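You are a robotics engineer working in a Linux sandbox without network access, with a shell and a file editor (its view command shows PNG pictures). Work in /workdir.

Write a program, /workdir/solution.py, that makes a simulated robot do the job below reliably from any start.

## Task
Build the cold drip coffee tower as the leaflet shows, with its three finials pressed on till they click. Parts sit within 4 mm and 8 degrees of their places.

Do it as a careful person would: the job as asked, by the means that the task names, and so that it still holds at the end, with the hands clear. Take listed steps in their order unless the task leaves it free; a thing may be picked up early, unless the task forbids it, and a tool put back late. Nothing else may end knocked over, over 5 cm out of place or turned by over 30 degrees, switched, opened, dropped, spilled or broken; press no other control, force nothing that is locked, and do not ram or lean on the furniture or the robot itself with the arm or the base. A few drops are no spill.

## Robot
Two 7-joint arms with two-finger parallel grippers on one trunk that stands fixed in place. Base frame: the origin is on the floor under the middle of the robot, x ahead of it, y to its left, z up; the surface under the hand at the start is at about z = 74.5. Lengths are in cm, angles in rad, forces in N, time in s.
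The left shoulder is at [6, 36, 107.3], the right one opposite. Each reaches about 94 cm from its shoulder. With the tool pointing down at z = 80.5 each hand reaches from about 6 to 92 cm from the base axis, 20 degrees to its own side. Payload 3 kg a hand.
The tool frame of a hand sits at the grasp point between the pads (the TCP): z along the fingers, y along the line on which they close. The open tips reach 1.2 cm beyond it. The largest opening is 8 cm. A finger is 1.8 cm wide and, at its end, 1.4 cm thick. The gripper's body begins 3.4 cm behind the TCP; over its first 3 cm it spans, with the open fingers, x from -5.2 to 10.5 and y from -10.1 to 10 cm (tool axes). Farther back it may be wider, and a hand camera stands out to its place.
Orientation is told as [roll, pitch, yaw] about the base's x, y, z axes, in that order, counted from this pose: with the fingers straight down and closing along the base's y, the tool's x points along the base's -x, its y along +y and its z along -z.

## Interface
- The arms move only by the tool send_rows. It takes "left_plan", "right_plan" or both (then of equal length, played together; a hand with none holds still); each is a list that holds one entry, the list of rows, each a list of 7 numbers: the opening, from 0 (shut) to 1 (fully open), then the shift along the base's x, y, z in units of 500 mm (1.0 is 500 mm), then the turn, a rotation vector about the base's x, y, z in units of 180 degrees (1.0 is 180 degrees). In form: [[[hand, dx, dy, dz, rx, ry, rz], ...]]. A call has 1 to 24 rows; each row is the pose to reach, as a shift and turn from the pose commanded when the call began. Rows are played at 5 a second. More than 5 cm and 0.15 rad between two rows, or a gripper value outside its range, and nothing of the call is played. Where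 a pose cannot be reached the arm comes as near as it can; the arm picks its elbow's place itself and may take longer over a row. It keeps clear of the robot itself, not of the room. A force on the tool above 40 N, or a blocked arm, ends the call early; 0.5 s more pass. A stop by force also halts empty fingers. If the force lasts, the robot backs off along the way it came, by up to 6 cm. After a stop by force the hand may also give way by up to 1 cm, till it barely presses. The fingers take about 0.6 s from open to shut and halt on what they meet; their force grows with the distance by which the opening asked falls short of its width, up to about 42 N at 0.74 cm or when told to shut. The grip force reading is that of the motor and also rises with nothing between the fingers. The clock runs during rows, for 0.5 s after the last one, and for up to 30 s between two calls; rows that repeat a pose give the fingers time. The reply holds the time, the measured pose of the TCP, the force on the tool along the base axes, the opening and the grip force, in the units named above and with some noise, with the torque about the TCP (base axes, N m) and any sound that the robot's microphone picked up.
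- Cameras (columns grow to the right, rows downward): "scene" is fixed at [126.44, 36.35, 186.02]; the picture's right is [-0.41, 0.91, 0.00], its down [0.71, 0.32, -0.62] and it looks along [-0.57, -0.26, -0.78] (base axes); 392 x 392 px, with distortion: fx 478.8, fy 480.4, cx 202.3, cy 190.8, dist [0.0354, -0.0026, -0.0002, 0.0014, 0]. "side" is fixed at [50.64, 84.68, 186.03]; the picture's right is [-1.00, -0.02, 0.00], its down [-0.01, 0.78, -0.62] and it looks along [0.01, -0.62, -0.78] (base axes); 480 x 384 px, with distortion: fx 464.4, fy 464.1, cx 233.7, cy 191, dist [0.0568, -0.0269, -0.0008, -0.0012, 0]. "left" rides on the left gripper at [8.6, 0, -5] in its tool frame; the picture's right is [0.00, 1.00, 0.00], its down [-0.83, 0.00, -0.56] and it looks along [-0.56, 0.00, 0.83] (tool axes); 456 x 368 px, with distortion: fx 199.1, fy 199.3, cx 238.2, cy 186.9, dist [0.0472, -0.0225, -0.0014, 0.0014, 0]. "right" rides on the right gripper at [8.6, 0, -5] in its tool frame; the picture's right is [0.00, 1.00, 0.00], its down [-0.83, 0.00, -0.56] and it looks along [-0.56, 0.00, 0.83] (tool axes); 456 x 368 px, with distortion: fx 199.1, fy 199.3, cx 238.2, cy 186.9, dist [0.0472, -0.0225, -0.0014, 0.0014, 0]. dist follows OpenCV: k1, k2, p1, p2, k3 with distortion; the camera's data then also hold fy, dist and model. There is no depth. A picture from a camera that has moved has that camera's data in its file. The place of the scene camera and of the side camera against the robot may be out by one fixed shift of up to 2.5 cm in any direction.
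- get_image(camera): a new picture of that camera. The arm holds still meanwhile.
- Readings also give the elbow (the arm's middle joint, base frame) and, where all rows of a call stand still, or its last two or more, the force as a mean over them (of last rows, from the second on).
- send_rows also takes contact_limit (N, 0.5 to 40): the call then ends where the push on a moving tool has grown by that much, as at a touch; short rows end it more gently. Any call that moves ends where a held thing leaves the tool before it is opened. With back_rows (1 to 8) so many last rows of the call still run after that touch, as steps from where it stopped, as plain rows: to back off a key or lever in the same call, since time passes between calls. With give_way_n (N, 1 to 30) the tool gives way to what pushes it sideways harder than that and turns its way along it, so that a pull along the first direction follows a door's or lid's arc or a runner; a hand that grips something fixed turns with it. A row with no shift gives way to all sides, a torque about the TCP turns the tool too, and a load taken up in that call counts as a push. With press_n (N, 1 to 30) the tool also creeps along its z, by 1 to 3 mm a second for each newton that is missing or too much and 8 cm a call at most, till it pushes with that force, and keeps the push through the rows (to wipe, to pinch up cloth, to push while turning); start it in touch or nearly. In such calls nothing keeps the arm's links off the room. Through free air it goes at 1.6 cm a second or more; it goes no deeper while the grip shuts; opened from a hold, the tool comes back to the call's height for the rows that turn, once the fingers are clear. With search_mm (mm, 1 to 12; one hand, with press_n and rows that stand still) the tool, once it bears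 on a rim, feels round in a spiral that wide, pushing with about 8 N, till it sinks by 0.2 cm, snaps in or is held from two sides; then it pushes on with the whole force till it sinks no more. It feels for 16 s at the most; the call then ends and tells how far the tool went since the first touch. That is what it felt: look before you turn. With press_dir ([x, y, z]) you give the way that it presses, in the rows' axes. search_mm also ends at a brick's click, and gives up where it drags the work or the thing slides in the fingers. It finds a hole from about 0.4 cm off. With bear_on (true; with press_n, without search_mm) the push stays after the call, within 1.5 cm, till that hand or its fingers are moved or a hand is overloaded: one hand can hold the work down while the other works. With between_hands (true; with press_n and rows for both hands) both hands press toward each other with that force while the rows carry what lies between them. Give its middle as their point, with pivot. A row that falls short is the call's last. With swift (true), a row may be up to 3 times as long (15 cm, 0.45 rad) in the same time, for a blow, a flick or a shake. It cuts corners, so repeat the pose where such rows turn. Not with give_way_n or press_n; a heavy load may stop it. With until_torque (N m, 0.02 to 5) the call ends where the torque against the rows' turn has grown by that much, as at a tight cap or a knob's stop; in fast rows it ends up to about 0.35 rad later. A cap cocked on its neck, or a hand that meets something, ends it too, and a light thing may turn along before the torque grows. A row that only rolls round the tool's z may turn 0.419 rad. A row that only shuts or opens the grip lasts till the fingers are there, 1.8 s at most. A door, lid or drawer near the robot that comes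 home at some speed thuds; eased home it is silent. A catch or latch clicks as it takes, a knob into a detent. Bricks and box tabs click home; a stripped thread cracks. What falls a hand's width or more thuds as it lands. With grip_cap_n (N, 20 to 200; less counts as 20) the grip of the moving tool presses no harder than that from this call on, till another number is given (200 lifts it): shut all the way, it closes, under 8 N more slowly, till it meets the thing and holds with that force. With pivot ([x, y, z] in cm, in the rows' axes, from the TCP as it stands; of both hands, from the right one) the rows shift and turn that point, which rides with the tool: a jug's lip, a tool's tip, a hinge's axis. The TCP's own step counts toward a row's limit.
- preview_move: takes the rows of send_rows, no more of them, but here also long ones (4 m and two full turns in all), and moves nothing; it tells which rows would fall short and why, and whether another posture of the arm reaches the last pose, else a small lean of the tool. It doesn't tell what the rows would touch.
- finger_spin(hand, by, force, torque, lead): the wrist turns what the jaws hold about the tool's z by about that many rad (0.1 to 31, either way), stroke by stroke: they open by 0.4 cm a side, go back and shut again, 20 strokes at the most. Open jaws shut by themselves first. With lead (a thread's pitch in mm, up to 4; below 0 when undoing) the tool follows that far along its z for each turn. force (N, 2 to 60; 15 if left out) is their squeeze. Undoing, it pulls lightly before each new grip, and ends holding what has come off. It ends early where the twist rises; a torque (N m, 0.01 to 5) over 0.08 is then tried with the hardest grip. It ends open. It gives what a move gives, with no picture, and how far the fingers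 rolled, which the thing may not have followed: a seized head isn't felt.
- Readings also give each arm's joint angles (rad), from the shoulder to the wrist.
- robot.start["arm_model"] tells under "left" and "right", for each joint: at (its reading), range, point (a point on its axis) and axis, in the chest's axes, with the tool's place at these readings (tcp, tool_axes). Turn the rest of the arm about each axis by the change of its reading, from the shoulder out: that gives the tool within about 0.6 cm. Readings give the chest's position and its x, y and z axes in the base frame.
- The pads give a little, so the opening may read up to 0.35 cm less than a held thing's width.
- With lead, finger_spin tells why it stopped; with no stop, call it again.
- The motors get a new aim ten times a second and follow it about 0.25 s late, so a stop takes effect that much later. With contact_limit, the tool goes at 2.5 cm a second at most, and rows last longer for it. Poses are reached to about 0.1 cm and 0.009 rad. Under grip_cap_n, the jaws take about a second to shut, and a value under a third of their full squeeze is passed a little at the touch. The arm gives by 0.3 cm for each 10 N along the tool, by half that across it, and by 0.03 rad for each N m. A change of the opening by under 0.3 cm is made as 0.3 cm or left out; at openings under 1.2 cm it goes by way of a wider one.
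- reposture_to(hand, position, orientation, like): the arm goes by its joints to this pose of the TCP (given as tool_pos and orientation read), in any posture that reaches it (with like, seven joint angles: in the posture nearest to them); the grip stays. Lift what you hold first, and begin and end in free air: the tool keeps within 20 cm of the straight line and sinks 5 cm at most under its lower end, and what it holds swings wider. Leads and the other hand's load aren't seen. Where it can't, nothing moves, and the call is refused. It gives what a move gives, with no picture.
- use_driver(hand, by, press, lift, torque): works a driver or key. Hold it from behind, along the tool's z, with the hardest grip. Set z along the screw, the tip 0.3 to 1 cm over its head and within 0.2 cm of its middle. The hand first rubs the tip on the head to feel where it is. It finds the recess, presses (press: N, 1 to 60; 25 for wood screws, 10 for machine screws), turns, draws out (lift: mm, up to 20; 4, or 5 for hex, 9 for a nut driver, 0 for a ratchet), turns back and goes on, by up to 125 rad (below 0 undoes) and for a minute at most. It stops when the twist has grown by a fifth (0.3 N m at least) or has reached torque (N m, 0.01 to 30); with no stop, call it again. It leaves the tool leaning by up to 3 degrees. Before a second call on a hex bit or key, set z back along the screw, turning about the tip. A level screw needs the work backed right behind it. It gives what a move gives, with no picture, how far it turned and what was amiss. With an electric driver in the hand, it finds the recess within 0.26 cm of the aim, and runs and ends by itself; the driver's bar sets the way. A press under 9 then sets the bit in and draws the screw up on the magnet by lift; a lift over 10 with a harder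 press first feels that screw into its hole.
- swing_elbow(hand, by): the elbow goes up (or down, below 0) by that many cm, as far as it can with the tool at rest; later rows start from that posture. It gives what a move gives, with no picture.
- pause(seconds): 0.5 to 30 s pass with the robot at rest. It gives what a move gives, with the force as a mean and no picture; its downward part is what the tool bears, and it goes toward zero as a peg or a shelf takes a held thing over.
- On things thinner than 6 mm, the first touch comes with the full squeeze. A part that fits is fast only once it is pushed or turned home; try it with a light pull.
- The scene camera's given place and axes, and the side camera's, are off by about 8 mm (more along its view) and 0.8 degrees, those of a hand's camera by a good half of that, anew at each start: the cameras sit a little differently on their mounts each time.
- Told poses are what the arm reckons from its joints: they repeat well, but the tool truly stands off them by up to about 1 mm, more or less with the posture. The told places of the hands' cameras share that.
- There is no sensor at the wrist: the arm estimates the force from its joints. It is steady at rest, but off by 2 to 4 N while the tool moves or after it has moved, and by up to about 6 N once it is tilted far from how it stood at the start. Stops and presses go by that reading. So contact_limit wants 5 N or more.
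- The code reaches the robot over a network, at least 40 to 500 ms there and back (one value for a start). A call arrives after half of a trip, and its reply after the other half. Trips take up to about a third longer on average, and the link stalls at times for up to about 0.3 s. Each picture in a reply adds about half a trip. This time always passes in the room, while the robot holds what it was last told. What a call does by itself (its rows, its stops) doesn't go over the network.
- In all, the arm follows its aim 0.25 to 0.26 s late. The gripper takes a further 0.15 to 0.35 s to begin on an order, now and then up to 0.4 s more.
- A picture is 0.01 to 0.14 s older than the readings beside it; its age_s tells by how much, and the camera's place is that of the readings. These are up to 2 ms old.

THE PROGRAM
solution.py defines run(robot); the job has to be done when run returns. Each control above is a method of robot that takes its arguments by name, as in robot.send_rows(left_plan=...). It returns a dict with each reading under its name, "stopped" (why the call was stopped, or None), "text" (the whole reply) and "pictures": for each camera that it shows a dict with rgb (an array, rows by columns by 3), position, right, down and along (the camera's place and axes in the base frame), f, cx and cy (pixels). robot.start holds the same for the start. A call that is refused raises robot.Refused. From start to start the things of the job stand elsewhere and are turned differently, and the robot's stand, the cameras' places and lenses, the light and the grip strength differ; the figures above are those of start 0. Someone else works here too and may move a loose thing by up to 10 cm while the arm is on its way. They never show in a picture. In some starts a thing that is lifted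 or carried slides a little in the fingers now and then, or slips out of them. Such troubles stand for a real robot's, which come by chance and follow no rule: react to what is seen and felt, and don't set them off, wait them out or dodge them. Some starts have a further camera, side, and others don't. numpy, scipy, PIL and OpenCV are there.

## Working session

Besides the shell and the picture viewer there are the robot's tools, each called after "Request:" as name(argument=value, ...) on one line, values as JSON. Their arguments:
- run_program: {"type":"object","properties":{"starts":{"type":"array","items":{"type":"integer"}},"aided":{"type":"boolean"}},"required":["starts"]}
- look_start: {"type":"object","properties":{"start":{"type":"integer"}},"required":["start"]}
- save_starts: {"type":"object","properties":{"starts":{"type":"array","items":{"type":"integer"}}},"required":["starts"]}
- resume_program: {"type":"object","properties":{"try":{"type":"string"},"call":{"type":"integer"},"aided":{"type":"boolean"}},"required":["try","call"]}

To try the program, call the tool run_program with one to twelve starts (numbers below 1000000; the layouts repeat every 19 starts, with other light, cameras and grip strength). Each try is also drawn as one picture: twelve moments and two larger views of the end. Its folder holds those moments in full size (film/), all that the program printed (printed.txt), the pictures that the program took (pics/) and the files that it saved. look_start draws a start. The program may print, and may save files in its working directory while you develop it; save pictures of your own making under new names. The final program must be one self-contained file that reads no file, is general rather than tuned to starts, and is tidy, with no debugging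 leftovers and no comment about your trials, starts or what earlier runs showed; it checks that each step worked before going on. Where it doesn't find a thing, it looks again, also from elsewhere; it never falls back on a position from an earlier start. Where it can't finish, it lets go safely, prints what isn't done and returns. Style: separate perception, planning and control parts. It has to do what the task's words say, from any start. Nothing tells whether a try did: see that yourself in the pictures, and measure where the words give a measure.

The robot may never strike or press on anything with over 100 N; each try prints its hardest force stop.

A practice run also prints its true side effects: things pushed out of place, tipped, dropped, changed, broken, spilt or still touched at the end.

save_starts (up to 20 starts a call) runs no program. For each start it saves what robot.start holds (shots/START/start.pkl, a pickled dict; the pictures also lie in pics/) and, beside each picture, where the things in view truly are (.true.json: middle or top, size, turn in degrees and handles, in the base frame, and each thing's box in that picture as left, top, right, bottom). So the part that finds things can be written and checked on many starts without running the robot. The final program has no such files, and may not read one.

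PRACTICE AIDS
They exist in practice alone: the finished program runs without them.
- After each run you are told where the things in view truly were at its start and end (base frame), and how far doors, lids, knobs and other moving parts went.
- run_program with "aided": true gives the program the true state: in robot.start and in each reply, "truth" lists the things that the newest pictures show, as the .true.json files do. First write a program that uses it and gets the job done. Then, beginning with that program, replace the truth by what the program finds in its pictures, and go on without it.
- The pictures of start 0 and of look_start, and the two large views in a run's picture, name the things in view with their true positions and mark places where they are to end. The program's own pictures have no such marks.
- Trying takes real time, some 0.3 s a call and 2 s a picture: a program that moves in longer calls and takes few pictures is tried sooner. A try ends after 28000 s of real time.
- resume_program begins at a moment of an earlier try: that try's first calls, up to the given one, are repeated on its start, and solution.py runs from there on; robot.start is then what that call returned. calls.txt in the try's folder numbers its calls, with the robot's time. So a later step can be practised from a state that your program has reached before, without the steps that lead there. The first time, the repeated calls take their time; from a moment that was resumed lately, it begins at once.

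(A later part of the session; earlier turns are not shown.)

```bash
cd /workdir && cat src/l_build.py | tail -n +301
```

```text
            raise Mishap(f"the {arm.load.kind.name} met something on its way down")
        return self.look_at_load(arm)

    def lower(self, arm, goal, above):
        """Lets the poised load down on its goal till it bears. Gives how far above the goal it has stopped."""
        target = aligned(arm.load, goal, arm.pose)
        if not arm.is_at(shifted(target, above * UP), 0.03):
            arm.go(shifted(target, above * UP))
        return self.sink(arm, target)

    def sink(self, arm, target):
        arm.go(shifted(arm.pose, (target[2, 3] - 0.6 - arm.pose[2, 3]) * UP), 0.22, contact_limit=TOUCH)
        return arm.pose[2, 3] - target[2, 3]

    def insert(self, arm, seat):
        """Sets the load into its seat, and feels for the way in if it bears on a rim."""
        for _ in range(3):
            views = self.carry(arm, self.tower.goal(seat), seat.entry + 2.5, guide_points(self.tower, seat))
            if not self.follow_tower(arm, seat.supports, views):
                continue
            views.append(self.poise(arm, self.tower.goal(seat), seat.entry + 0.7))
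            if not self.follow_tower(arm, seat.supports, views):
                continue
            left = self.lower(arm, self.tower.goal(seat), seat.entry + 0.7)
            for _ in range(2):
                if left > 0.3:
                    target = shifted(arm.pose, -left * UP)
                    arm.stand(5, press_n=9, search_mm=4, press_dir=[0, 0, -1])
                    arm.go(shifted(arm.pose, 0.3 * UP))
                    left = self.sink(arm, target)
            if abs(left) <= 0.35:
                return
            arm.go(shifted(arm.pose, (seat.entry + 2.5 - left) * UP), 1.0)
        raise Mishap(f"the {seat.kind.name} does not go in")

    def release(self, arm):
        """Opens the hand and draws it back. Gives the part where it was let go."""
        part, retreat = arm.held(), retreat_of(arm.load.kind, inverse(arm.load.pose))
        arm.load = None
        arm.set_gap(open_gap(max(arm.gap, arm.width)))
        self.bench.parts.append(part)
        arm.go(drawn_back(arm.pose, retreat), 1.0)
        return part

    def check_seat(self, arm, part, seat):
        """Makes sure from pictures that a part that was let go sits in its seat."""
        views = [arm.look()]
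        views += self.look_at(arm, part.skin(), 1, [arm.pose[:3, :3]], views)
        goal, things = self.tower.goal(seat), self.bench.things(part)
        start = Part(part.kind, shifted(part.pose, (goal[2, 3] - part.pose[2, 3]) * UP))
        motion, share = fit_parts([start], views, things, spring([0.2, 0.2, 0.1], 0.03))
        part.pose, part.score = motion @ start.pose, share
        if share < 0.25 or not self.tower.admit(part, seat):
            raise Mishap(f"the {part.kind.name} does not sit in its place")

    def put_by(self, arm, goal):
        """Sets the load down on the table."""
        self.carry(arm, goal, LIFT)
        self.poise(arm, goal, 1.2)
        self.lower(arm, goal, 1.2)
        return self.release(arm)

    def shift(self, part, seats, later=None):
        """Makes one move with a part: into a seat, or by. With what will stand there later, only by."""
        rough = self.planner(part, seats, later).direct()
        if np.isfinite(rough.cost):
            arm, choices = self.use(self.arms[rough.arm]), [swing(rough.take[:3, 2], -UP) @ rough.take[:3, :3]]
        else:
            arm, choices = self.arm_for(part.centre), []
        views, change = self.inspect(arm, part, choices), 0.3
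        if any(self.tower.admit(part, seat) for seat in seats):
            return
        for _ in range(4):
            planner = self.planner(part, seats, later, change)
            move = planner.aside() if later else planner.best()
            if not np.isfinite(move.cost):
                raise Mishap(f"no grip was found for the {part.kind.name}")
            if self.arms[move.arm] is not arm:
                arm, change = self.use(self.arms[move.arm]), 10.0
                views = self.inspect(arm, part)
                continue
            self.tried.append(move)
            if self.approach(arm, part, move, views):
                break
            self.tried.pop()
        else:
            raise Mishap(f"it is not plain how the {part.kind.name} lies")
        self.pick(arm, part, move, views)
        if move.seat:
            snaps = arm.snaps
            self.insert(arm, move.seat)
            move.seat.pressed = arm.snaps > snaps
            self.check_seat(arm, self.release(arm), move.seat)
        else:
            self.put_by(arm, move.goal)

    def blocker_of(self, part):
        """A loose part that can be put by, where such parts are what keeps the hands from this one."""
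        near = [other for other in self.loose() if other is not part and other.distance(part.skin()).min() < 12]
        cleared = replace(self.bench, parts=[other for other in self.bench.parts if other not in near])
        if self.planner(part, []).within_reach() or not self.planner(part, [], bench=cleared).within_reach():
            return None
        near.sort(key=lambda other: other.distance(part.skin()).min())
        return next((other for other in near if np.isfinite(self.planner(other, []).aside().cost)), None)

    def hover(self, top, gap, yaws):
        """Brings a hand with the fingers down to just above a point, at one of these yaws. Gives the arm."""
        tools = make_pose(top, turn(np.outer(yaws, UP)) @ TOOL_DOWN)
        for arm in sorted(self.arms, key=lambda arm: arm is not self.active):
            self.use(arm).set_gap(gap)
            costs = posture_costs(arm.chain, tools, self.bench.obstacles(), self.bench.height)
            costs += 0.2 * np.abs(twist_between(arm.pose, tools))
            if any(self.travel(arm, shifted(tool, 2.5 * UP), tool) for tool in tools[np.argsort(costs)[:4]]):
                return arm
        raise Mishap("the arms find no way to a finial")

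    def straighten(self, seat):
        """Pinches a finial from two sides in turn, which sets it upright on its pin."""
        self.follow_tower(self.active, seat.supports, self.look_at(self.active, seat.part.skin(), 2))
        height, width = FINIAL.grips[0]
        middle = self.tower.goal(seat)[:3, 3] + (height + 0.15) * UP
        for yaw in (0, np.pi / 2):
            arm = self.hover(middle, open_gap(width), [yaw, yaw + np.pi])
            if not arm.go(make_pose(middle, arm.pose[:3, :3]), 0.45, contact_limit=TOUCH + 1):
                arm.set_gap(0)
                arm.set_gap(open_gap(width))
            arm.go(shifted(arm.pose, 4.5 * UP), 1.0)

    def press(self, seat):
        """Presses a finial home with the shut fingertips."""
        if self.failures:
            self.straighten(seat)
        top = self.tower.goal(seat)[:3, 3] + (FINIAL.height + 1.2) * UP
        arm = self.hover(top, 0, np.arange(12) * np.pi / 6)
        snaps = arm.snaps
        arm.look()
        if -0.3 < self.sink(arm, make_pose(top)) < 0.18 + 0.1 * self.failures:
            arm.stand(10, press_n=30)
            for _ in range(6):
                if arm.snaps == snaps and arm.go(shifted(arm.pose, -0.15 * UP), 0.05):
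                    break
        arm.go(shifted(arm.pose, 4.5 * UP), 1.0)
        seat.pressed = arm.snaps > snaps
        if not seat.pressed:
            raise Mishap("a finial has not clicked")

    # ---- The job ---------------------------------------------------------------------

    def recover(self):
        """After a mishap, brings the hands into a state from which a step can begin anew."""
        for arm in [arm for arm in self.arms if arm.load]:
            part, load, arm.load = arm.held(), arm.load, None
            arm.stand(4)
            if arm.gap < arm.EMPTY:
                arm.set_gap(min(arm.width, 2.0))
                self.lose(part)
                continue
            arm.load = load
            planner = self.planner(part, [])
            for goal in (pose for spot in planner.free_spots(3, arm.chain) for pose, _, _ in planner.rest_poses(spot)):
                if placements(load, arm.gap, goal, arm.pose, arm.chain, self.bench.obstacles(), self.bench.height):
                    self.put_by(arm, goal)
                    break
            else:
                raise Mishap(f"no place was found to put down the {part.kind.name}")

    def persist(self, done, action, tries):
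        """Repeats an action till its aim is reached."""
        for _ in range(tries):
            if done():
                break
            try:
                self.recover()
                self.catch_up()
                if self.failures > 1 or self.active.is_contorted():
                    self.park(self.active)
                action()
                self.failures, self.tried = 0, []
            except (Mishap, self.robot.Refused) as mishap:
                print(f"Trying again: {mishap}")
                self.failures += 1
        return done()

    def find_base(self):
        if not self.known(BASE):
            return self.search_table()
        base = self.known(BASE)[0]
        self.inspect(self.arm_for(base.centre), base)
        self.tower = Tower(base)

    def crowding(self):
        """The loose parts near the base of which it isn't known whether they can be reached in their turn."""
        return [part for part in self.loose() if self.tower.distance(part.centre) < 22
                and np.linalg.norm(part.centre - self.reachable.get(part, np.inf)) > 1]

    def make_room(self):
        """Moves a part away from the base if the tower would later keep the hands from it."""
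        for part in self.crowding()[:1]:
            steps = [step for step in self.tower.steps if not self.finished(step)]
            before = list(itertools.takewhile(lambda step: step[0].kind is not part.kind, steps))
            coming = [Part(seat.kind, self.tower.goal(seat)) for seat in itertools.chain(*before)]
            if coming and len(before) < len(steps):
                if part.kind is FINIAL:
                    self.inspect(self.arm_for(part.centre), part)
                used = [other for step in before for other in self.loose(step[0].kind)]
                later, seats = self.bench.obstacles(part, *used) + coming, steps[len(before)]
                planner = self.planner(part, seats, later)
                if planner.onward_cost(part.pose) > planner.FAIR_COST + 2 and np.isfinite(planner.aside().cost):
                    self.shift(part, seats, later)
            self.reachable[part] = part.centre

    def advance(self, step):
        """Does the next thing towards finishing a step."""
        kind, free = step[0].kind, [seat for seat in step if not seat.part]
        unpressed = [seat for seat in step if seat.part and kind is FINIAL and not seat.pressed]
        here = self.active.pose[:3, 3]
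        parts = sorted(self.loose(kind), key=lambda part: (round(part.axis[2]), np.linalg.norm(part.centre - here)))
        strays = [part for part in self.loose() if self.tower.distance(part.centre) < BASE.radius]
        if strays and self.failures < 4:
            self.shift(strays[0], free if strays[0].kind is kind else [])
        elif unpressed:
            self.press(unpressed[0])
        elif parts:
            part = parts[self.failures // 2 % len(parts)]
            blocker = self.blocker_of(part) if self.failures else None
            self.shift(*((blocker, []) if blocker else (part, free)))
        else:
            self.search_table()

    @staticmethod
    def finished(step):
        return all(seat.part and (seat.pressed or seat.kind is not FINIAL) for seat in step)

    def build(self):
        self.survey()
        self.persist(lambda: not self.lacking(), self.search_table, 1)
        if not self.persist(lambda: self.tower, self.find_base, 5):
            return
        for step in self.tower.steps:
            self.persist(lambda: not self.crowding(), self.make_room, len(self.crowding()) + 4)
            if not self.persist(lambda: self.finished(step), lambda: self.advance(step), 6 + 4 * len(step)):
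                return

    def leave(self):
        """Puts down what is still held, takes the hands away and tells what isn't done."""
        self.missing = []
        self.persist(lambda: not any(arm.load for arm in self.arms), lambda: None, 3)
        for arm in sorted(self.arms, key=lambda arm: arm is not self.active):
            try:
                self.park(arm)
            except (Mishap, self.robot.Refused) as mishap:
                print(f"The {arm.side} arm stays where it is: {mishap}")
        undone = [step[0].kind.name for step in self.tower.steps if not self.finished(step)] if self.tower else ["all"]
        print(f"Not done: {', '.join(undone)}." if undone else "The tower is built.")


def run(robot):
    builder = Builder(robot)
    try:
        builder.build()
    except (Mishap, robot.Refused) as mishap:
        print(f"Giving up: {mishap}")
    builder.leave()
```

```bash
cd /workdir && cat src/a_head.py src/b_kit.py
```

```text
"""Builds the cold drip coffee tower with two arms and the cameras on their hands.

Lengths are in cm, angles in rad, forces in N. A pose is a 4 x 4 matrix in the
robot's base frame. The z axis of a part is its axis of revolution and its origin
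is the end that is lowest in the finished tower.

The file has five sections: geometry, the kit, perception, planning and control.
"""
import contextlib
import functools
import heapq
import itertools
import operator
from dataclasses import dataclass, field, replace

import cv2
import numpy as np
from scipy import ndimage
from scipy.spatial.transform import Rotation

# ======================================================================================
# Geometry
# ======================================================================================

EX, EY, UP = np.eye(3)
TOOL_DOWN = np.diag([-1.0, 1.0, -1.0])


def unit(v):
    v = np.asarray(v, float)
    return v / np.maximum(np.linalg.norm(v, axis=-1, keepdims=True), 1e-12)


def turn(rotvec):
    return Rotation.from_rotvec(rotvec).as_matrix()


def rotvec(axes):
    return Rotation.from_matrix(axes).as_rotvec()


def make_pose(position=(0, 0, 0), axes=np.eye(3)):
    position, axes = np.asarray(position, float), np.asarray(axes, float)
    pose = np.zeros(np.broadcast_shapes(position.shape[:-1], axes.shape[:-2]) + (4, 4))
    pose[..., :3, :3], pose[..., :3, 3], pose[..., 3, 3] = axes, position, 1
    return pose


def inverse(pose):
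    back = np.swapaxes(pose[..., :3, :3], -1, -2)
    return make_pose(-(back @ pose[..., :3, 3:])[..., 0], back)


def shifted(pose, shift):
    return make_pose(pose[..., :3, 3] + shift, pose[..., :3, :3])


def to_world(pose, points):
    return points @ np.swapaxes(pose[..., :3, :3], -1, -2) + pose[..., None, :3, 3]


def to_local(pose, points):
    return (points - pose[:3, 3]) @ pose[:3, :3]


def heading(angle):
    return np.stack([np.cos(angle), np.sin(angle), np.zeros_like(angle, float)], -1)


def swing(start, end):
    """The shortest rotation that takes one direction into another."""
    cross = np.cross(start, end)
    sine = np.linalg.norm(cross, axis=-1, keepdims=True)
    cosine = np.sum(start * end, -1, keepdims=True)
    return turn(np.where(sine > 1e-9, unit(cross), EX) * np.arctan2(sine, cosine))


def angle_between(a, b):
    return np.arccos(np.clip(np.sum(a * b, -1), -1, 1))


def tool_axes(yaw, pitch=0.0):
    """The fingers point down, pitched so that the camera looks more steeply, then yawed."""
    return turn(UP * yaw) @ turn(EY * pitch) @ TOOL_DOWN


def spun(angles):
    """Poses that turn about their own z axis."""
    return make_pose(axes=turn(np.multiply.outer(angles, UP)))


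def lattice(*ranges):
    return np.stack(np.meshgrid(*ranges, indexing="ij"), -1)


# ======================================================================================
# The kit
# ======================================================================================

TABLE, MAT, BOARD, DARK, LIGHT, BRASS, GLASS, WHITE, SHADE = range(9)
LOOKS_LIKE = {BOARD: [BOARD, DARK], DARK: [DARK, BOARD], LIGHT: [LIGHT, DARK], BRASS: [BRASS, LIGHT, DARK, WHITE],
              GLASS: [GLASS, WHITE], WHITE: [WHITE, GLASS], SHADE: [DARK]}
PIN_CIRCLE = 6.2
PIN_PLACES = PIN_CIRCLE * heading(np.radians([0.0, 120.0, 240.0]))


class Solid:
    """A solid of revolution from its outline: rows of radius, height and the colour up to the next row."""

    STEP, MARGIN = 0.05, 4.0

    def __init__(self, outline, offset=(0, 0, 0)):
        self.corners = np.array(outline, float)[:, :2]
        self.colours = np.array(outline)[:, 2].astype(int)
        self.offset = np.array(offset, float)
        self.sides = np.roll(self.corners, -1, 0) - self.corners
        self.normals = unit(self.sides[:, ::-1] * [1, -1])
        self.real = (self.corners[:, 0] > 0) | (self.sides[:, 0] > 0)
        self.low = np.array([0, self.corners[:, 1].min() - self.MARGIN])
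        self.high = self.corners.max(0) + self.MARGIN
        grid = lattice(*[np.arange(a, b + self.STEP, self.STEP) for a, b in zip(self.low, self.high)])
        distance, inside = np.full(grid.shape[:2], np.inf), np.zeros(grid.shape[:2], bool)
        for start, side in zip(self.corners[self.real], self.sides[self.real]):
            along = np.clip((grid - start) @ side / (side @ side), 0, 1)
            distance = np.minimum(distance, np.linalg.norm(grid - start - along[..., None] * side, axis=-1))
            if side[1]:
                share = (grid[..., 1] + 1e-4 - start[1]) / side[1]
                inside ^= (share >= 0) & (share < 1) & (grid[..., 0] < start[0] + share * side[0])
        self.field = np.where(inside, -distance, distance).astype(np.float32)

    def distance(self, points):
        """Signed distance to the surface."""
        local = points - self.offset.astype(points.dtype)
        row = np.hypot(local[..., 0], local[..., 1]) / self.STEP
        column = (local[..., 2] - float(self.low[1])) / self.STEP
        rows, columns = self.field.shape
        near_row, near_column = np.minimum(row, rows - 1), np.clip(column, 0, columns - 1)
        beyond = self.STEP * np.hypot(row - near_row, column - near_column)
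        return self.field[(near_row + 0.5).astype(int), (near_column + 0.5).astype(int)] + beyond

    def surface(self, spacing):
        """Points spread over the surface, with their normals, colours and areas."""
        points, normals, colours, areas = [], [], [], []
        for k in np.flatnonzero(self.real):
            count = max(1, round(np.linalg.norm(self.sides[k]) / spacing))
            for j in range(count):
                radius, height = self.corners[k] + self.sides[k] * (j + 0.5) / count
                around = max(3, round(2 * np.pi * radius / spacing))
                out = heading((np.arange(around) + 0.5 * j) * 2 * np.pi / around)
                points.append(self.offset + radius * out + height * UP)
                normals.append(self.normals[k, 0] * out + self.normals[k, 1] * UP)
                colours.append(np.full(around, self.colours[k]))
                areas.append(np.full(around, 2 * np.pi * radius * np.linalg.norm(self.sides[k]) / count / around))
        return [np.concatenate(values) for values in (points, normals, colours, areas)]


@dataclass(eq=False)
class Kind:
    """What all parts of one sort have in common."""
    name: str
    solids: list
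    rings: tuple = ()  # further circles that show as edges: radius, height, x, y
    grips: tuple = ()  # where the jaws may close across the axis: height and width
    makeshifts: tuple = ()  # the same, but only good for putting the part by
    rests: tuple = ((0, 0),)  # tilts in degrees at which it may be let go on the table, and at which it then settles
    keyed: bool = False  # whether its turn about its own axis matters

    def __post_init__(self):
        self.radius = self.solids[0].corners[:, 0].max()
        self.height = max(solid.corners[:, 1].max() for solid in self.solids)
        self.middle = UP * self.height / 2
        self.reach = float(np.hypot(self.radius, self.height / 2))
        spacing = np.clip(self.radius / 4, 0.45, 1.3)
        surfaces = [solid.surface(spacing) for solid in self.solids]
        self.skin, self.normals, self.colours, _ = map(np.concatenate, zip(*surfaces))
        labels = np.concatenate([surface[2] + 10 * k for k, surface in enumerate(surfaces)])
        self.patches = [labels == label for label in np.unique(labels)]  # one for each colour of each solid
        self.colour = int(np.bincount(self.colours)[:SHADE].argmax())

    def rest_height(self, axes):
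        """How high the middle is when the part lies on a flat top with its axis along these directions."""
        radius, height = (self.solids[0].corners - [0, self.height / 2]).T
        rise = axes[..., 2:]
        return (radius * np.sqrt(np.maximum(1 - rise ** 2, 0)) - height * rise).max(-1)

    def distance(self, points):
        return np.min([solid.distance(points) for solid in self.solids], 0)


def post_kind(name, body, length, colour):
    outline = [(0, 0, BRASS), (0.98, 0, BRASS), (0.98, 1.65, colour), (0.98, body, colour), (0.48, body, BRASS),
               (0.48, length - 0.2, BRASS), (0.32, length, BRASS), (0, length, BRASS)]
    return Kind(name, [Solid(outline)], grips=((body - 0.6, 2.0), (body - 1.6, 2.0), (body / 2, 2.0)),
                makeshifts=((0.6, 2.0), (body / 4, 2.0), (body * 0.7, 2.0)), rests=((0, 0), (90, 90)))


def vessel_kind(name, nozzle, shoulder, radius, length):
    """A glass with a nozzle and a neck below its shoulder, and a brass band round its mouth."""
    outline = [*nozzle, (1.65, shoulder - 1.1, GLASS), (1.65, shoulder, GLASS), (radius - 0.2, shoulder, GLASS),
               (radius, shoulder + 0.22, GLASS), (radius, length - 0.3, BRASS), (radius, length, BRASS),
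               (radius - 0.23, length, BRASS), (radius - 0.23, length - 0.3, GLASS), (0, length - 0.3, GLASS)]
    return Kind(name, [Solid(outline)], grips=((length - 1.6, 2 * radius), (length - 2.8, 2 * radius)),
                makeshifts=((shoulder + 1.0, 2 * radius), (shoulder + 2.4, 2 * radius)), rests=((90, 90), (70, 90)))


BASE = Kind("base", [
    Solid([(0, 0, SHADE), (8.8, 0, BOARD), (8.8, 1.85, BOARD), (8.45, 2.2, BOARD), (0, 2.2, BOARD)]),
    Solid([(3.22, 2.2, BRASS), (3.67, 2.2, BRASS), (3.67, 2.7, BRASS), (3.22, 2.7, BRASS)]),
    *[Solid([(0, 2.2, BRASS), (0.48, 2.2, BRASS), (0.48, 3.5, BRASS), (0.32, 3.7, BRASS), (0, 3.7, BRASS)], place)
      for place in PIN_PLACES],
], keyed=True)
DECK = Kind("deck", [Solid([(2.02, 0, BOARD), (7.67, 0, BOARD), (7.67, 0.65, BOARD), (7.55, 0.8, BOARD),
                            (2.02, 0.8, BOARD)])], rings=tuple((0.53, 0.8, x, y) for x, y, _ in PIN_PLACES), keyed=True)
SHORT_POST = post_kind("short post", 10.5, 12.7, DARK)
LONG_POST = post_kind("long post", 12.2, 13.9, LIGHT)
CARAFE = Kind("carafe", [Solid([
    (0, 0, GLASS), (2.8, 0, GLASS), (3.0, 0.2, GLASS), (3.0, 4.92, GLASS), (2.34, 6.45, BOARD), (2.34, 7.11, BOARD),
    (2.16, 7.11, GLASS), (2.32, 7.6, GLASS), (2.08, 7.6, GLASS), (1.93, 7.25, BOARD), (1.93, 6.6, GLASS),
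    (0, 6.6, GLASS)])], grips=((4.6, 6.0), (3.6, 6.0)), makeshifts=((0.9, 6.0), (2.2, 6.0)),
    rests=((0, 0), (90, 90), (15, 0), (70, 90)))
GROUNDS_GLASS = vessel_kind("grounds glass", [(0, 0, WHITE), (0.35, 0, WHITE), (0.35, 0.7, WHITE), (1.4, 1.3, GLASS)],
                            2.6, 2.8, 8.9)
FLASK = vessel_kind("flask", [(0, 0, BRASS), (0.2, 0, BRASS), (0.2, 0.8, BRASS), (0.57, 1.0, BRASS),
                              (0.57, 2.35, BRASS), (1.3, 2.7, GLASS)], 4.0, 3.0, 11.9)
STONE = Kind("filter stone", [Solid([
    (0, 0, WHITE), (2.15, 0, WHITE), (2.35, 0.33, WHITE), (2.27, 0.5, WHITE), (0.2, 0.5, GLASS), (0.2, 6.1, GLASS),
    (0.7, 6.1, GLASS), (0.7, 7.0, GLASS), (0.5, 7.2, GLASS), (0, 7.2, GLASS)])], 
    grips=((7.25, 1.4), (6.7, 1.4)), makeshifts=((0.3, 4.7),), rests=((0, 0), (20, 0), (104, 104), (80, 104)))
LID = Kind("lid", [Solid([
    (0, 0, BOARD), (2.4, 0, BOARD), (2.7, 0.3, BOARD), (2.7, 0.8, BOARD), (3.08, 0.8, BOARD), (3.08, 1.18, BOARD),
    (2.9, 1.38, BOARD), (0.88, 1.38, BOARD), (0.88, 2.66, BOARD), (0.6, 3.0, BOARD), (0, 3.0, BOARD)])],
    grips=((2.75, 1.76),), makeshifts=((1.0, 6.16),), rests=((0, 0), (22, 0), (45, 0), (62, 0), (145, 145)))
FINIAL = Kind("finial", [Solid([
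    (0, 0, DARK), (0.52, 0, BRASS), (0.98, 0, BRASS), (0.98, 1.27, BRASS), (0.85, 1.55, BRASS), (0.67, 1.79, BRASS),
    (0.33, 2.01, BRASS), (0, 2.1, BRASS)])], 
    grips=((1.4, 2.0), (1.15, 2.0)), rests=((0, 0), (90, 90), (17, 0), (107, 90), (159, 90)))
HOLDER = Kind("holder", [Solid([(1.9, 0, LIGHT), (2.7, 0, LIGHT), (2.7, 3.5, LIGHT), (1.9, 3.5, SHADE)])])
PEG = Kind("peg", [Solid([(0, 0, LIGHT), (0.45, 0, LIGHT), (0.45, 1.2, LIGHT), (0, 1.2, LIGHT)])])


@dataclass(eq=False)
class Part:
    kind: Kind
    pose: np.ndarray
    score: float = 0.0  # how well the pictures bore this pose out, 0 to 1

    @property
    def axis(self):
        return self.pose[:3, 2]

    @property
    def centre(self):
        return self.pose[:3, 3] + self.axis * self.kind.height / 2

    @property
    def reach(self):
        return self.kind.reach

    def skin(self, count=40):
        """About so many points on the surface."""
        return to_world(self.pose, self.kind.skin[::1 + len(self.kind.skin) // count])

    def distance(self, points):
        return self.kind.distance(to_local(self.pose.astype(points.dtype), points))

    def patches(self, keen):
        """Groups of points on the surface, each with its own material or all that may show within it."""
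        skin = to_world(self.pose, self.kind.skin + 0.2 * self.kind.normals)
        groups = [(skin[chosen], self.kind.colours[chosen][0]) for chosen in self.kind.patches]
        return [(points, [own] if keen else LOOKS_LIKE[own]) for points, own in groups if own < SHADE or not keen]


class Prism:
    """A convex section in the local x-z plane, drawn out along y to both sides."""

    def __init__(self, pose, section, half_width):
        self.pose, self.half_width = pose, half_width
        self.section = np.array(section, np.float32)
        self.normals = unit((np.roll(self.section, -1, 0) - self.section)[:, ::-1] * [1, -1]).astype(np.float32)
        middle = (self.section.min(0) + self.section.max(0)) / 2
        self.centre = to_world(pose, np.array([[middle[0], 0, middle[1]]]))[0]
        self.reach = np.hypot(np.linalg.norm(self.section - middle, axis=1).max(), half_width)

    def distance(self, points):
        local = to_local(self.pose.astype(points.dtype), points)
        faces = (local[..., ::2] @ self.normals.T - (self.section * self.normals).sum(1)).max(-1)
        return np.maximum(faces, np.abs(local[..., 1]) - self.half_width)

    def patches(self, _):
        corners = [(x, side * self.half_width, z) for x, z in self.section for side in (-1, 1)]
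        return [(to_world(self.pose, np.array(corners)), list(range(BOARD, SHADE)))]


def haze(centre, reach, top):
    """The space up to some height, and to some reach round a place."""
    section = [(-reach, -30), (reach, -30), (reach, 0), (-reach, 0)]
    return Prism(make_pose([centre[0], centre[1], top]), section, reach)


MAT_HEIGHT = 1.0
BATTEN_SECTION, BATTEN_PLACES = [(-4.1, 0), (4.1, 0), (4.1, 1.2), (-4.1, 1.2)], (-3.5 * EY, 3.5 * EY)
LEAFLET_SECTION = [(-0.3, 0), (19.3, 0), (19.3, 1), (16.5, 27.2), (14.7, 27.2), (-0.3, 1)]
LEAFLET_HALF_WIDTH = 21.0


@dataclass
class Bench:
    """What is known of the table and of all that stands on it."""
    height: float
    outline: np.ndarray = None
    bare: np.ndarray = None  # places where the table or a mat was seen to be empty
    mats: list = field(default_factory=list)
    stands: list = field(default_factory=list)  # the pegs and battens on which posts and decks come
    hazes: list = field(default_factory=list)  # spaces anywhere within which a part may be
    fixtures: list = field(default_factory=list)
    parts: list = field(default_factory=list)

    def things(self, *without):
        return [thing for thing in self.fixtures + self.parts if not any(thing is other for other in without)]

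    def obstacles(self, *without):
        return self.mats + self.stands + self.hazes + self.things(*without)

    def floor(self, points):
        """The height of the table or the mat under these points."""
        level = points * [1, 1, 0] + UP * (self.height + MAT_HEIGHT / 2)
        on_mats = sum((mat.distance(level) < 0 for mat in self.mats), np.zeros(level.shape[:-1]))
        return self.height + MAT_HEIGHT * (on_mats > 0)

    def perch(self, point):
        """The height of the base or the highest deck that lies under a point; 0 if none does."""
        boards = [part for part in self.parts if part.kind.keyed
                  and np.linalg.norm((point - part.centre)[:2]) < part.kind.radius]
        tops = [part.pose[2, 3] + part.kind.solids[0].corners[:, 1].max() for part in boards]
        return max([top for top in tops if top < point[2]], default=0)

    def inset(self, points):
        """How far within the table's edge these points lie."""
        inward = unit((np.roll(self.outline, -1, 0) - self.outline)[:, ::-1] * [-1, 1])
        return (points[..., :2] @ inward.T - (self.outline * inward).sum(1)).min(-1)


@dataclass(eq=False)
class Seat:
    """A place in the tower."""
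    kind: Kind
    place: np.ndarray  # of the part's origin, in the frame of the base
    entry: float = 0.0  # how far the part goes down from where it may first touch
    supports: tuple = ()  # the seats of the parts that guide it
    part: Part = None
    pressed: bool = False


class Tower:
    """The seats in the steps of the leaflet, and the parts that sit in them."""

    def __init__(self, base):
        self.foot = Seat(BASE, 0 * UP, part=base)
        carafe = Seat(CARAFE, 2.2 * UP, 0.5, (self.foot,))
        short_posts = [Seat(SHORT_POST, place + 2.2 * UP, 1.5, (self.foot,)) for place in PIN_PLACES]
        lower_deck = Seat(DECK, 12.7 * UP, 2.2, short_posts)
        glass = Seat(GROUNDS_GLASS, 10.9 * UP, 2.6, (lower_deck,))
        stone = Seat(STONE, 13.9 * UP, 5.9, (glass,))
        long_posts = [Seat(LONG_POST, post.place + 11.3 * UP, 1.4, (post,)) for post in short_posts]
        upper_deck = Seat(DECK, 25.7 * UP, 1.7, long_posts)
        finials = [Seat(FINIAL, post.place + 13.15 * UP, 0.75, (post,)) for post in long_posts]
        flask = Seat(FLASK, 22.5 * UP, 4.0, (upper_deck,))
        lid = Seat(LID, 33.5 * UP, 0.8, (flask,))
        self.steps = [[carafe], short_posts, [lower_deck], [glass], [stone], long_posts, [upper_deck], finials,
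                      [flask], [lid]]
        self.seats = [self.foot, *itertools.chain(*self.steps)]

    def parts(self):
        return [seat.part for seat in self.seats if seat.part]

    def ideal(self, seat):
        return self.foot.part.pose @ make_pose(seat.place)

    def goal(self, seat):
        """Where a part belongs, given how the parts that guide it sit."""
        guides = [other for other in seat.supports if other.part]
        offsets = [other.part.pose[:3, 3] - self.ideal(other)[:3, 3] for other in guides] or [0 * UP]
        return shifted(self.ideal(seat), np.mean(offsets, 0) * [1, 1, 0])

    def top(self):
        return max(part.pose[2, 3] + part.kind.height for part in self.parts())

    def admit(self, part, seat):
        """Enters a part in a seat if it sits there, and tells whether it does."""
        ideal = Part(seat.kind, self.goal(seat))
        if np.linalg.norm(part.centre - ideal.centre) > 0.4 or angle_between(part.axis, UP) > 0.12:
            return False
        part.pose, seat.part = shifted(ideal.pose, (part.centre - ideal.centre) * [1, 1, 0]), part
        return True

    def distance(self, points):
        """How far these points lie from the tower's axis."""
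        return np.linalg.norm((points - self.foot.part.centre)[..., :2], axis=-1)
```

```bash
cd /workdir && cat src/i_clear.py src/j_plan.py
```

```text
# ---- Keeping clear -------------------------------------------------------------------

FAR = 3.0  # gaps wider than this are all the same


def spheres(xs, ys, depths, radius):
    """A block of spheres in the tool's frame: x, y, z and radius. Depths count back from the TCP."""
    return lattice(xs, ys, -np.array(depths), [radius]).reshape(-1, 4)


HAND_BODY = np.concatenate([
    spheres([-1.0, 1.0], np.linspace(-9.3, 9.3, 12), [4.4], 1.35),  # palm
    spheres([-1.1, 1.1], np.linspace(-8.3, 8.3, 6), [7.8], 2.6),
    spheres([0.0], [-8.5, 8.5], [11.0], 3.6),  # cable
    spheres([-3.9], [-2.4, 0, 2.4], [5.4, 7.0], 1.8),  # box opposite the camera
    spheres([9.0], [-0.9, 0.9], [6.5], 2.5),  # camera
    spheres([5.5], [0.0], [8.2], 2.0),
    spheres([0.0], [0.0], [12.5, 15.5], 5.0),  # flange
    spheres([0.0], [-5.5, 5.5], [13.0], 4.3),
    spheres([0.0], [0.0], [20.7], 6.5),
])


# The forearm bulges to one side of the wrist: how far back, how far aside, radius.
FOREARM = np.array([(0, 0, 7), (0, 7.5, 7), (8, 6.5, 7), (16, 3, 7.5), (25, 0, 7.5)])


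def finger_spheres(gap):
    return np.concatenate([block for side in (-1, 1) for block in (
        spheres([-0.7, 0, 0.7], side * (gap / 2 + np.array([0.2, 1.25])), [-1.0, -0.3, 0.4], 0.3),
        spheres([0.0], side * (gap / 2 + np.array([0.95, 1.3])), [1.3], 0.95),
        spheres([0.0], side * (gap / 2 + np.array([0.95, 1.8])), [2.6], 0.95))])


def hand_spheres(gap, load=None):
    """The hand at an opening, and the part in it."""
    blocks = [HAND_BODY, finger_spheres(gap)]
    if load:
        blocks.append(np.pad(load.skin(90), ((0, 0), (0, 1))))
    return np.concatenate(blocks)


def gaps_to(points, radii, things, table_z):
    """For each set of spheres, its gap to the table and to each thing."""
    points, radii = points.astype(np.float32), np.asarray(radii, np.float32)
    radii = np.broadcast_to(radii, points.shape[:2])
    low, high = (points - radii[..., None]).min(1), (points + radii[..., None]).max(1)
    gaps = np.full((len(points), 1 + len(things)), FAR)
    gaps[:, 0] = low[:, 2] - table_z
    for k, thing in enumerate(things, 1):
        near = np.linalg.norm(np.clip(thing.centre, low, high) - thing.centre, axis=1) < thing.reach + FAR
        if near.any():
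            gaps[near, k] = (thing.distance(points[near]) - radii[near]).min(1)
    return np.minimum(gaps, FAR)


def hand_gaps(tools, hand, things, table_z):
    return gaps_to(to_world(tools, hand[..., :3]), hand[..., 3], things, table_z)


def arm_gaps(chain, joints, things, table_z):
    """How far the forearm stays from all things, from the robot's trunk and from its other shoulder."""
    points, axes, _ = chain.forward(joints)
    forearm = points[:, 4:5] + chain.mirror * (FOREARM[:, :1] * axes[:, 4:5] - FOREARM[:, 1:2] * axes[:, 5:6])
    forearm = np.concatenate([forearm, points[:, 3:4]], 1)
    trunk = np.hypot(np.maximum(points[:, 4, 0] - 8, 0), np.maximum(np.abs(points[:, 4, 1]) - 12, 0)) - 10
    shoulder = np.linalg.norm(forearm - chain.shoulder * [1, -1, 1], axis=-1).min(1) - 25.5
    return np.min([gaps_to(forearm, np.r_[FOREARM[:, 2], 8], things, table_z).min(1), trunk, shoulder], 0)


def posture_costs(chain, tools, things, table_z):
    """How awkward it is for an arm to reach each pose; infinite where it can't."""
    if not len(tools):
        return np.zeros(0)
    joints, able = chain.reach(tools)
    gaps = arm_gaps(chain, joints, things, table_z)
    across = np.maximum(0, -np.sign(chain.shoulder[1]) * tools[:, 1, 3])
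    costs = 1.5 * chain.strain(joints) + 2 * np.exp(-gaps) + 0.06 * across + 0.03 * (joints[:, 6] - EASY_POSTURE[6]) ** 2
    return np.where(able & (gaps > 0) & (across < 22), costs, np.inf)


# ---- Paths ---------------------------------------------------------------------------

RISES = (0, 4, 9, 15, 22, 31)
CEILING = 134.0


def path_shapes(start, end, ways, home):
    """Corners for paths that go out one way, across and in another way, straight or bent towards the arm's home."""
    for up, down in itertools.product(RISES, RISES):
        first, last = start + up * ways[0], end + down * ways[1]
        slope = abs(first[2] - last[2])
        if max(first[2], last[2]) < max(CEILING, start[2] + 1, end[2] + 1) and (slope < 7 or 0 in (up, down) or up == 4):
            yield [first, last]
            if np.linalg.norm((first - last)[:2]) > 15:
                middle = 0.35 * (first + last) + 0.3 * home
                yield [first, np.r_[middle[:2], max(first[2], last[2])], last]


def ways_out(start, end):
    """How a path may leave its ends: straight up, or else back along a leaning tool."""
    return itertools.product(*[[UP] + [unit(0.1 * UP - pose[:3, 2])] * int(pose[2, 2] > -0.99) for pose in (start, end)])


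def routes(chain, joints, start, end, ways, hand, things, table_z, then=None):
    """Paths that keep the hand and the arm clear and from which the arm can go on, the best first."""
    home = chain.shoulder * [0, 0.7, 1] + 45 * EX
    twist = twist_between(start, end)
    shapes = [(corners, laps) for corners in path_shapes(start[:3, 3], end[:3, 3], ways, home)
              for laps in ((0, -np.sign(twist)) if abs(twist) > 0.5 else (0,))]
    rough = np.array([path_through(start, end, corners, laps, 20) for corners, laps in shapes])
    onward = path_through(end, end if then is None else then, count=2)
    tracks, able = chain.follow(np.concatenate([rough, np.broadcast_to(onward, (len(rough), 2, 4, 4))], 1), joints)
    leeway = min(0.0, arm_gaps(chain, joints[None], things, table_z)[0] - 0.5)
    able &= arm_gaps(chain, tracks.reshape(-1, 7), things, table_z).reshape(len(rough), -1).min(1) > leeway
    strains = chain.strain(tracks)
    paths = {k: path_through(start, end, *shapes[k]) for k in np.flatnonzero(able)}
    queue = sorted((len(path) + 5 * strains[k].max() + 10 * strains[k, -1], k, False) for k, path in paths.items())
    at_ends = hand_gaps(np.array([start, end]), hand, things, table_z)
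    while queue:
        cost, k, rated = heapq.heappop(queue)
        if rated:
            yield paths[k]
            continue
        dense = path_through(start, end, *shapes[k], 2 * len(paths[k]))
        gaps = hand_gaps(dense, hand, things, table_z)
        away = [np.linalg.norm(dense[:, :3, 3] - pose[:3, 3], axis=1)[:, None] for pose in (start, end)]
        wanted = np.minimum(FAR, np.minimum(at_ends[0] + 0.25 * away[0], at_ends[1] + 0.25 * away[1]))
        if (gaps > np.minimum(wanted - 0.4, 0.4)).all():
            heapq.heappush(queue, (cost + 4 * (np.maximum(wanted - gaps, 0).max(1) ** 2).sum(), k, True))


# ---- Places to look from ---------------------------------------------------------------

def viewpoints(chain, axes, targets, hand, load, bench, count, earlier=()):
    """Tool poses with these axes from which the camera sees the targets well and from different sides,
    and what they are worth together."""
    camera, centre = axes @ CAMERA_IN_TOOL[:3, :3], targets.mean(0)
    rays = unit(lattice(np.linspace(-0.6, 0.6, 5), [-0.6, -0.35, -0.1, 0.12], [1.0]).reshape(-1, 3)) @ camera.T
    eyes = (centre - np.multiply.outer([12.0, 15, 18, 22, 26, 31, 37], rays)).reshape(-1, 3)
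    tools = make_pose(eyes - axes @ CAMERA_IN_TOOL[:3, 3], axes)
    sag = 2.5 * UP * bool(load)  # a load may slide down in the fingers
    free = hand_gaps(shifted(tools, -sag), hand, bench.obstacles(), bench.height).min(1) > 2
    eyes, tools = eyes[free], tools[free]
    costs = posture_costs(chain, tools, bench.obstacles(), bench.height)
    values = np.zeros(len(eyes))
    for k in np.flatnonzero(costs < 6):
        local = (targets - eyes[k]) @ camera
        across, down = local[:, :2].T / np.maximum(local[:, 2], 0.1)
        screens = bench.things() + ([Part(load.kind, tools[k] @ load.pose)] if load else [])
        shown = (np.abs(across) < 1.05) & (down > -0.86) & (down < 0.27) & ~hidden(targets, eyes[k], screens)
        values[k] = shown.mean() ** 1.5 / np.linalg.norm(eyes[k] - centre) / (1 + 0.2 * costs[k])
    chosen, used, worth = [], list(earlier), 0.0
    while len(chosen) < count and values.any():
        parallax = [angle_between(unit(eyes - centre), unit(eye - centre)) for eye in used]
        gains = values * np.min([np.full(len(eyes), 0.75)] + parallax, 0)
        best = np.argmax(gains)
        chosen.append(tools[best])
        used.append(eyes[best])
        values[best], worth = 0, worth + gains[best]
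    return chosen, worth


# ---- Grips and moves -----------------------------------------------------------------

LIFT = 4.0  # how far a part is raised straight up from where it was
DECK_SPAN = 5.8  # from the hole in a deck's middle to its rim


def open_gap(width):
    """The opening with which the hand comes to a part and leaves it."""
    return min(8.0, width + 1.6)


def lift_of(kind):
    """A finial may lie under a deck's rim, so it is raised just a little and then drawn out."""
    return 0.8 if kind is FINIAL else LIFT


@dataclass
class Grips:
    """Ways to hold a part."""
    poses: np.ndarray  # of the tool, in the part's frame
    widths: np.ndarray
    costs: np.ndarray
    sure: np.ndarray  # whether the part can be set into the tower with it


def deck_grips():
    """A deck is taken by its hole and its rim, best from straight above and midway between two pin holes."""
    for bearing, height, side, pitch in itertools.product(range(0, 120, 15), (0.65, 1.35), (-90, 90), (0, -25, 25)):
        axes = tool_axes(*np.radians([bearing + side, pitch]))
        sure = bearing == 60 and not pitch
        yield make_pose(4.85 * heading(np.radians(bearing)) + height * UP, axes), DECK_SPAN, 1.4 * (height - 0.65), sure


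def round_grips(kind):
    """The jaws close across the axis, and the fingers slant against it as far as the hand fits."""
    slants = [*range(-165, 181, 15), *[-52, -22, 22, 52] * (kind is FINIAL)]
    for rank, (height, width) in enumerate(kind.grips + kind.makeshifts):
        hand = np.concatenate([HAND_BODY, finger_spheres(width + 0.3), finger_spheres(open_gap(width))])
        for slant, back in itertools.product(slants, (0, 0.45, 0.7)):
            axes = tool_axes(0, np.radians(slant))
            grip = make_pose(height * UP - back * axes[:, 2], axes)
            skin = to_local(grip, kind.skin)
            on_palm = (np.abs(skin[:, 0]) < 2.2) & (skin[:, 2] < -3.15)
            if (kind.distance(to_world(grip, hand[:, :3])) - hand[:, 3]).min() > -0.12 and not on_palm.any():
                yield grip, width, 0.3 * rank + 0.8 * back + 0.3 * (slant != 0), rank < len(kind.grips)


@functools.lru_cache(maxsize=None)
def grips_of(kind, makeshifts):
    rows = deck_grips() if kind is DECK else round_grips(kind)
    return Grips(*map(np.array, zip(*[row for row in rows if makeshifts or row[-1]])))


def spins_of(kind, pose):
    """The poses in which a part takes up the same space as in this one."""
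    if kind.keyed:
        return pose @ spun(np.arange(3) * 2 * np.pi / 3)
    level = np.arctan2(pose[2, 1], pose[2, 0]) if abs(pose[2, 2]) < 0.999 else -np.arctan2(pose[1, 0], pose[0, 0])
    return pose @ spun(level + np.arange(24) * np.pi / 12)


def rate_grips(kind, grips, widths, pose, things, table_z, chains, slack=0.3):
    """The tool's pose for each grip and spin of a part, and its cost for each arm.

    The hand's model is generous; at a price it may reach into things by the slack.
    """
    tools = spins_of(kind, pose) @ grips[:, None]
    flat = tools.reshape(-1, 4, 4)
    hands = np.repeat([hand_spheres(open_gap(width)) for width in widths], tools.shape[1], 0)
    lean = angle_between(flat[:, :3, 2], -UP)
    chosen = np.flatnonzero(lean < 1.65)
    chosen = chosen[hand_gaps(flat[chosen], hands[chosen], [], table_z)[:, 0] > -slack]
    gaps = FAR
    for shift in (0 * UP, lift_of(kind) * UP, -LIFT * flat[:, :3, 2]):
        gaps = np.minimum(gaps, hand_gaps(shifted(flat, shift)[chosen], hands[chosen], things, table_z))
        chosen, gaps = chosen[gaps.min(1) > -slack], gaps[gaps.min(1) > -slack]
    cramp = 1.5 * np.exp(-gaps / 0.4) + 0.5 * np.exp(-gaps) + 30 * np.maximum(-gaps, 0)
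    plain = 0.8 * lean[chosen] + 0.6 * lean[chosen] ** 2 + cramp.sum(1)
    costs = np.full((len(chains), len(flat)), np.inf)
    for row, chain in zip(costs, chains):
        row[chosen] = plain + posture_costs(chain, flat[chosen], things, table_z)
    return tools, costs.reshape(len(chains), *tools.shape[:2])


def retreat_of(kind, grip):
    """How far the hand has to draw back from a grip till the fingertips are well clear of the part."""
    return 3.2 - min(to_local(grip, kind.skin)[:, 2].min(), 0)


def drawn_back(tool, distance):
    return shifted(tool, -distance * tool[:3, 2])


@dataclass
class Move:
    """One pick and place."""
    cost: float = np.inf
    arm: int = 0
    take: np.ndarray = None  # the tool's pose at the pick
    width: float = 0.0  # of the part between the pads
    goal: np.ndarray = None  # the part's pose at the end
    seat: Seat = None  # None where the part is only put by
    as_ball: bool = False  # a finial taken like an upright one, however it lies


def cheapest(*moves):
    return min(moves, key=lambda move: move.cost)


def upright(part):
    return Part(part.kind, pose_from(part.kind, part.centre, UP))


class Planner:
    """Finds the moves that bring a part into the tower, among the things that stand round it."""

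    FAIR_COST = 9.0

    def __init__(self, part, seats, tower, bench, chains, arm_costs, failed, later=None):
        """Moves like the failed ones cost more. Later is what will stand there when the part goes in."""
        self.part, self.tower, self.bench, self.chains = part, tower, bench, chains
        self.arm_costs, self.failed = np.asarray(arm_costs), failed
        self.things = bench.obstacles(part)
        self.later = later or self.things
        self.sure, self.all = grips_of(part.kind, False), grips_of(part.kind, True)
        self.puts = {seat: self.rate_puts(tower.goal(seat)) for seat in seats}

    def rate(self, grips, pose, things):
        return rate_grips(self.part.kind, grips.poses, grips.widths, pose, things, self.bench.height, self.chains)

    def rate_takes(self, grips, pose):
        tools, costs = self.rate(grips, pose, self.things)
        costs += grips.costs[:, None] + self.arm_costs[:, None, None]
        for move in self.failed:
            unlike = 3 - (tools[..., :3, :3] * move.take[:3, :3]).sum((-1, -2))
            costs[move.arm] += 0.7 + 2 * np.exp(-unlike / 0.4)
        return tools, costs

    def rate_puts(self, goal):
        """The cost of each grip at a seat, which the camera sees badly from below."""
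        tools, costs = self.rate(self.sure, goal, self.later)
        return (costs + 2 * np.maximum(-tools[..., 2, 0] - 0.3, 0)).min(2)

    def takes(self):
        """The tool's poses and their costs for all grips at the part."""
        return self.rate_takes(self.all, self.part.pose)

    def within_reach(self):
        return np.isfinite(self.takes[1]).any()

    @staticmethod
    def move_to(goal, grips, takes, puts, seat=None):
        """The cheapest way to a goal, given what each grip costs at the part and there."""
        tools, totals = takes[0], takes[1] + puts[..., None]
        arm, grip, spin = np.unravel_index(np.argmin(totals), totals.shape)
        return Move(totals[arm, grip, spin], arm, tools[grip, spin], grips.widths[grip], goal, seat)

    def direct(self):
        takes = self.rate_takes(self.sure, self.part.pose)
        return cheapest(Move(), *[self.move_to(self.tower.goal(seat), self.sure, takes, puts, seat)
                                  for seat, puts in self.puts.items()])

    def onward_cost(self, pose):
        """What it will cost to bring the part into the tower from a pose."""
        takes = self.rate(self.sure, pose, self.later)[1].min(2) + self.sure.costs
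        return min([(takes + puts).min() for puts in self.puts.values()], default=0)

    def free_spots(self, count, chain):
        """Bare places within easy reach of an arm, with room for the hand, not far from the part."""
        bare = self.bench.bare[self.tower.distance(self.bench.bare) > 20]
        room = np.full(len(bare), 14.0)
        for thing in self.bench.stands + self.bench.things(self.part):
            room = np.minimum(room, np.min([thing.distance(bare + UP * height) + spare
                                            for height, spare in ((1, 4), (6, 0), (12, 0))], 0))
        stretch = np.abs(np.linalg.norm((bare - chain.shoulder)[:, :2], axis=1) - 47)
        values = room - 0.25 * np.maximum(stretch - 10, 0) - 0.07 * np.linalg.norm(bare - self.part.centre, axis=1)
        values[room < self.part.reach + 5] = -np.inf
        for _ in range(count):
            if len(bare) and np.isfinite(values.max()):
                spot = bare[np.argmax(values)]
                values[np.linalg.norm(bare - spot, axis=1) < 14] = -np.inf
                yield spot

    def rest_poses(self, spot):
        """How the part may be let go at a spot: the pose, the pose it will settle in, and a cost."""
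        kind = self.part.kind
        for tilts in np.radians(kind.rests):
            for level in heading(np.arange(8 if tilts[0] else 1) * np.pi / 4):
                axes = np.outer(np.sin(tilts), level) + np.outer(np.cos(tilts), UP)
                poses = pose_from(kind, spot + kind.rest_height(axes)[:, None] * UP, axes)
                yield *poses, (tilts[1] > 0) + (tilts[0] != tilts[1]) * (1 + abs(tilts[0] - tilts[1]))

    def by_way_of_a_rest(self):
        """The move to a place from which the part goes in more easily; the cost includes going on from there."""
        best, (tools, costs) = Move(), self.takes
        usable = np.isfinite(costs).any((0, 2))
        grips, takes = Grips(*[values[usable] for values in vars(self.all).values()]), (tools[usable], costs[:, usable])
        for spot in self.free_spots(4 * usable.any(), self.chains[np.argmin(costs.min((1, 2)))]):
            for pose, settled, cost in self.rest_poses(spot):
                move = self.move_to(pose, grips, takes, self.rate(grips, pose, self.things)[1].min(2))
                if move.cost + cost < best.cost:
                    move.cost += cost + min(self.onward_cost(settled), 30)
                    best = cheapest(best, move)
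                if best.cost < 1.3 * self.FAIR_COST:
                    return best
            if best.cost < 2 * self.FAIR_COST:
                break
        return best

    def as_ball(self):
        """A finial is round enough to be brought into the open by any grip, best along or across its axis."""
        shifts = np.r_[[0 * UP], 0.4 * heading(np.arange(12) * np.pi / 6)]
        room = gaps_to(self.part.centre + shifts[:, None], [0], self.things, self.bench.height)[:, 1:].min(1)
        ball = shifted(upright(self.part).pose, shifts[np.argmax(np.minimum(room, 1.5))])
        tools, costs = self.rate_takes(self.sure, ball)
        askew = np.sin(2 * angle_between(tools[..., :3, 1], self.part.axis)) ** 2
        shallow = (tools[..., :3, 3] - self.part.centre)[..., 2] > 0.85
        takes = tools, costs + 2 * askew + 3 * shallow + self.FAIR_COST + 2
        moves = [self.move_to(goal, self.sure, takes, self.rate(self.sure, goal, self.things)[1].min(2))
                 for goal in map(make_pose, self.free_spots(3, self.chains[np.argmin(costs.min((1, 2)))]))]
        return replace(cheapest(Move(), *moves), as_ball=True)

    def aside(self):
        """The best move that only puts the part by."""
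        move = self.by_way_of_a_rest()
        cramped = self.part.kind is FINIAL and self.takes[1].min() > 4
        return cheapest(move, self.as_ball()) if cramped else move

    def best(self):
        move = self.direct()
        return move if move.cost < self.FAIR_COST else cheapest(move, self.aside())


def placements(load, width, goal, tool, chain, things, table_z):
    """The tool poses that bring a held part to a goal, the best first."""
    tools, costs = rate_grips(load.kind, inverse(load.pose)[None], [width], goal, things, table_z, [chain], 0.5)
    tools, costs = tools[0], costs[0, 0] + 0.1 * np.abs(twist_between(tool, tools[0]))
    return [tools[k] for k in np.argsort(costs) if np.isfinite(costs[k])]


def aligned(load, goal, tool):
    """The tool pose nearest to the given one that puts the held part at the goal."""
    axes = swing((tool @ load.pose)[:3, 2], goal[:3, 2]) @ (tool @ load.pose)[:3, :3]
    if load.kind.keyed:
        axes = max(spins_of(load.kind, goal)[:, :3, :3], key=lambda other: np.trace(other.T @ axes))
    return make_pose(goal[:3, 3], axes) @ inverse(load.pose)
```

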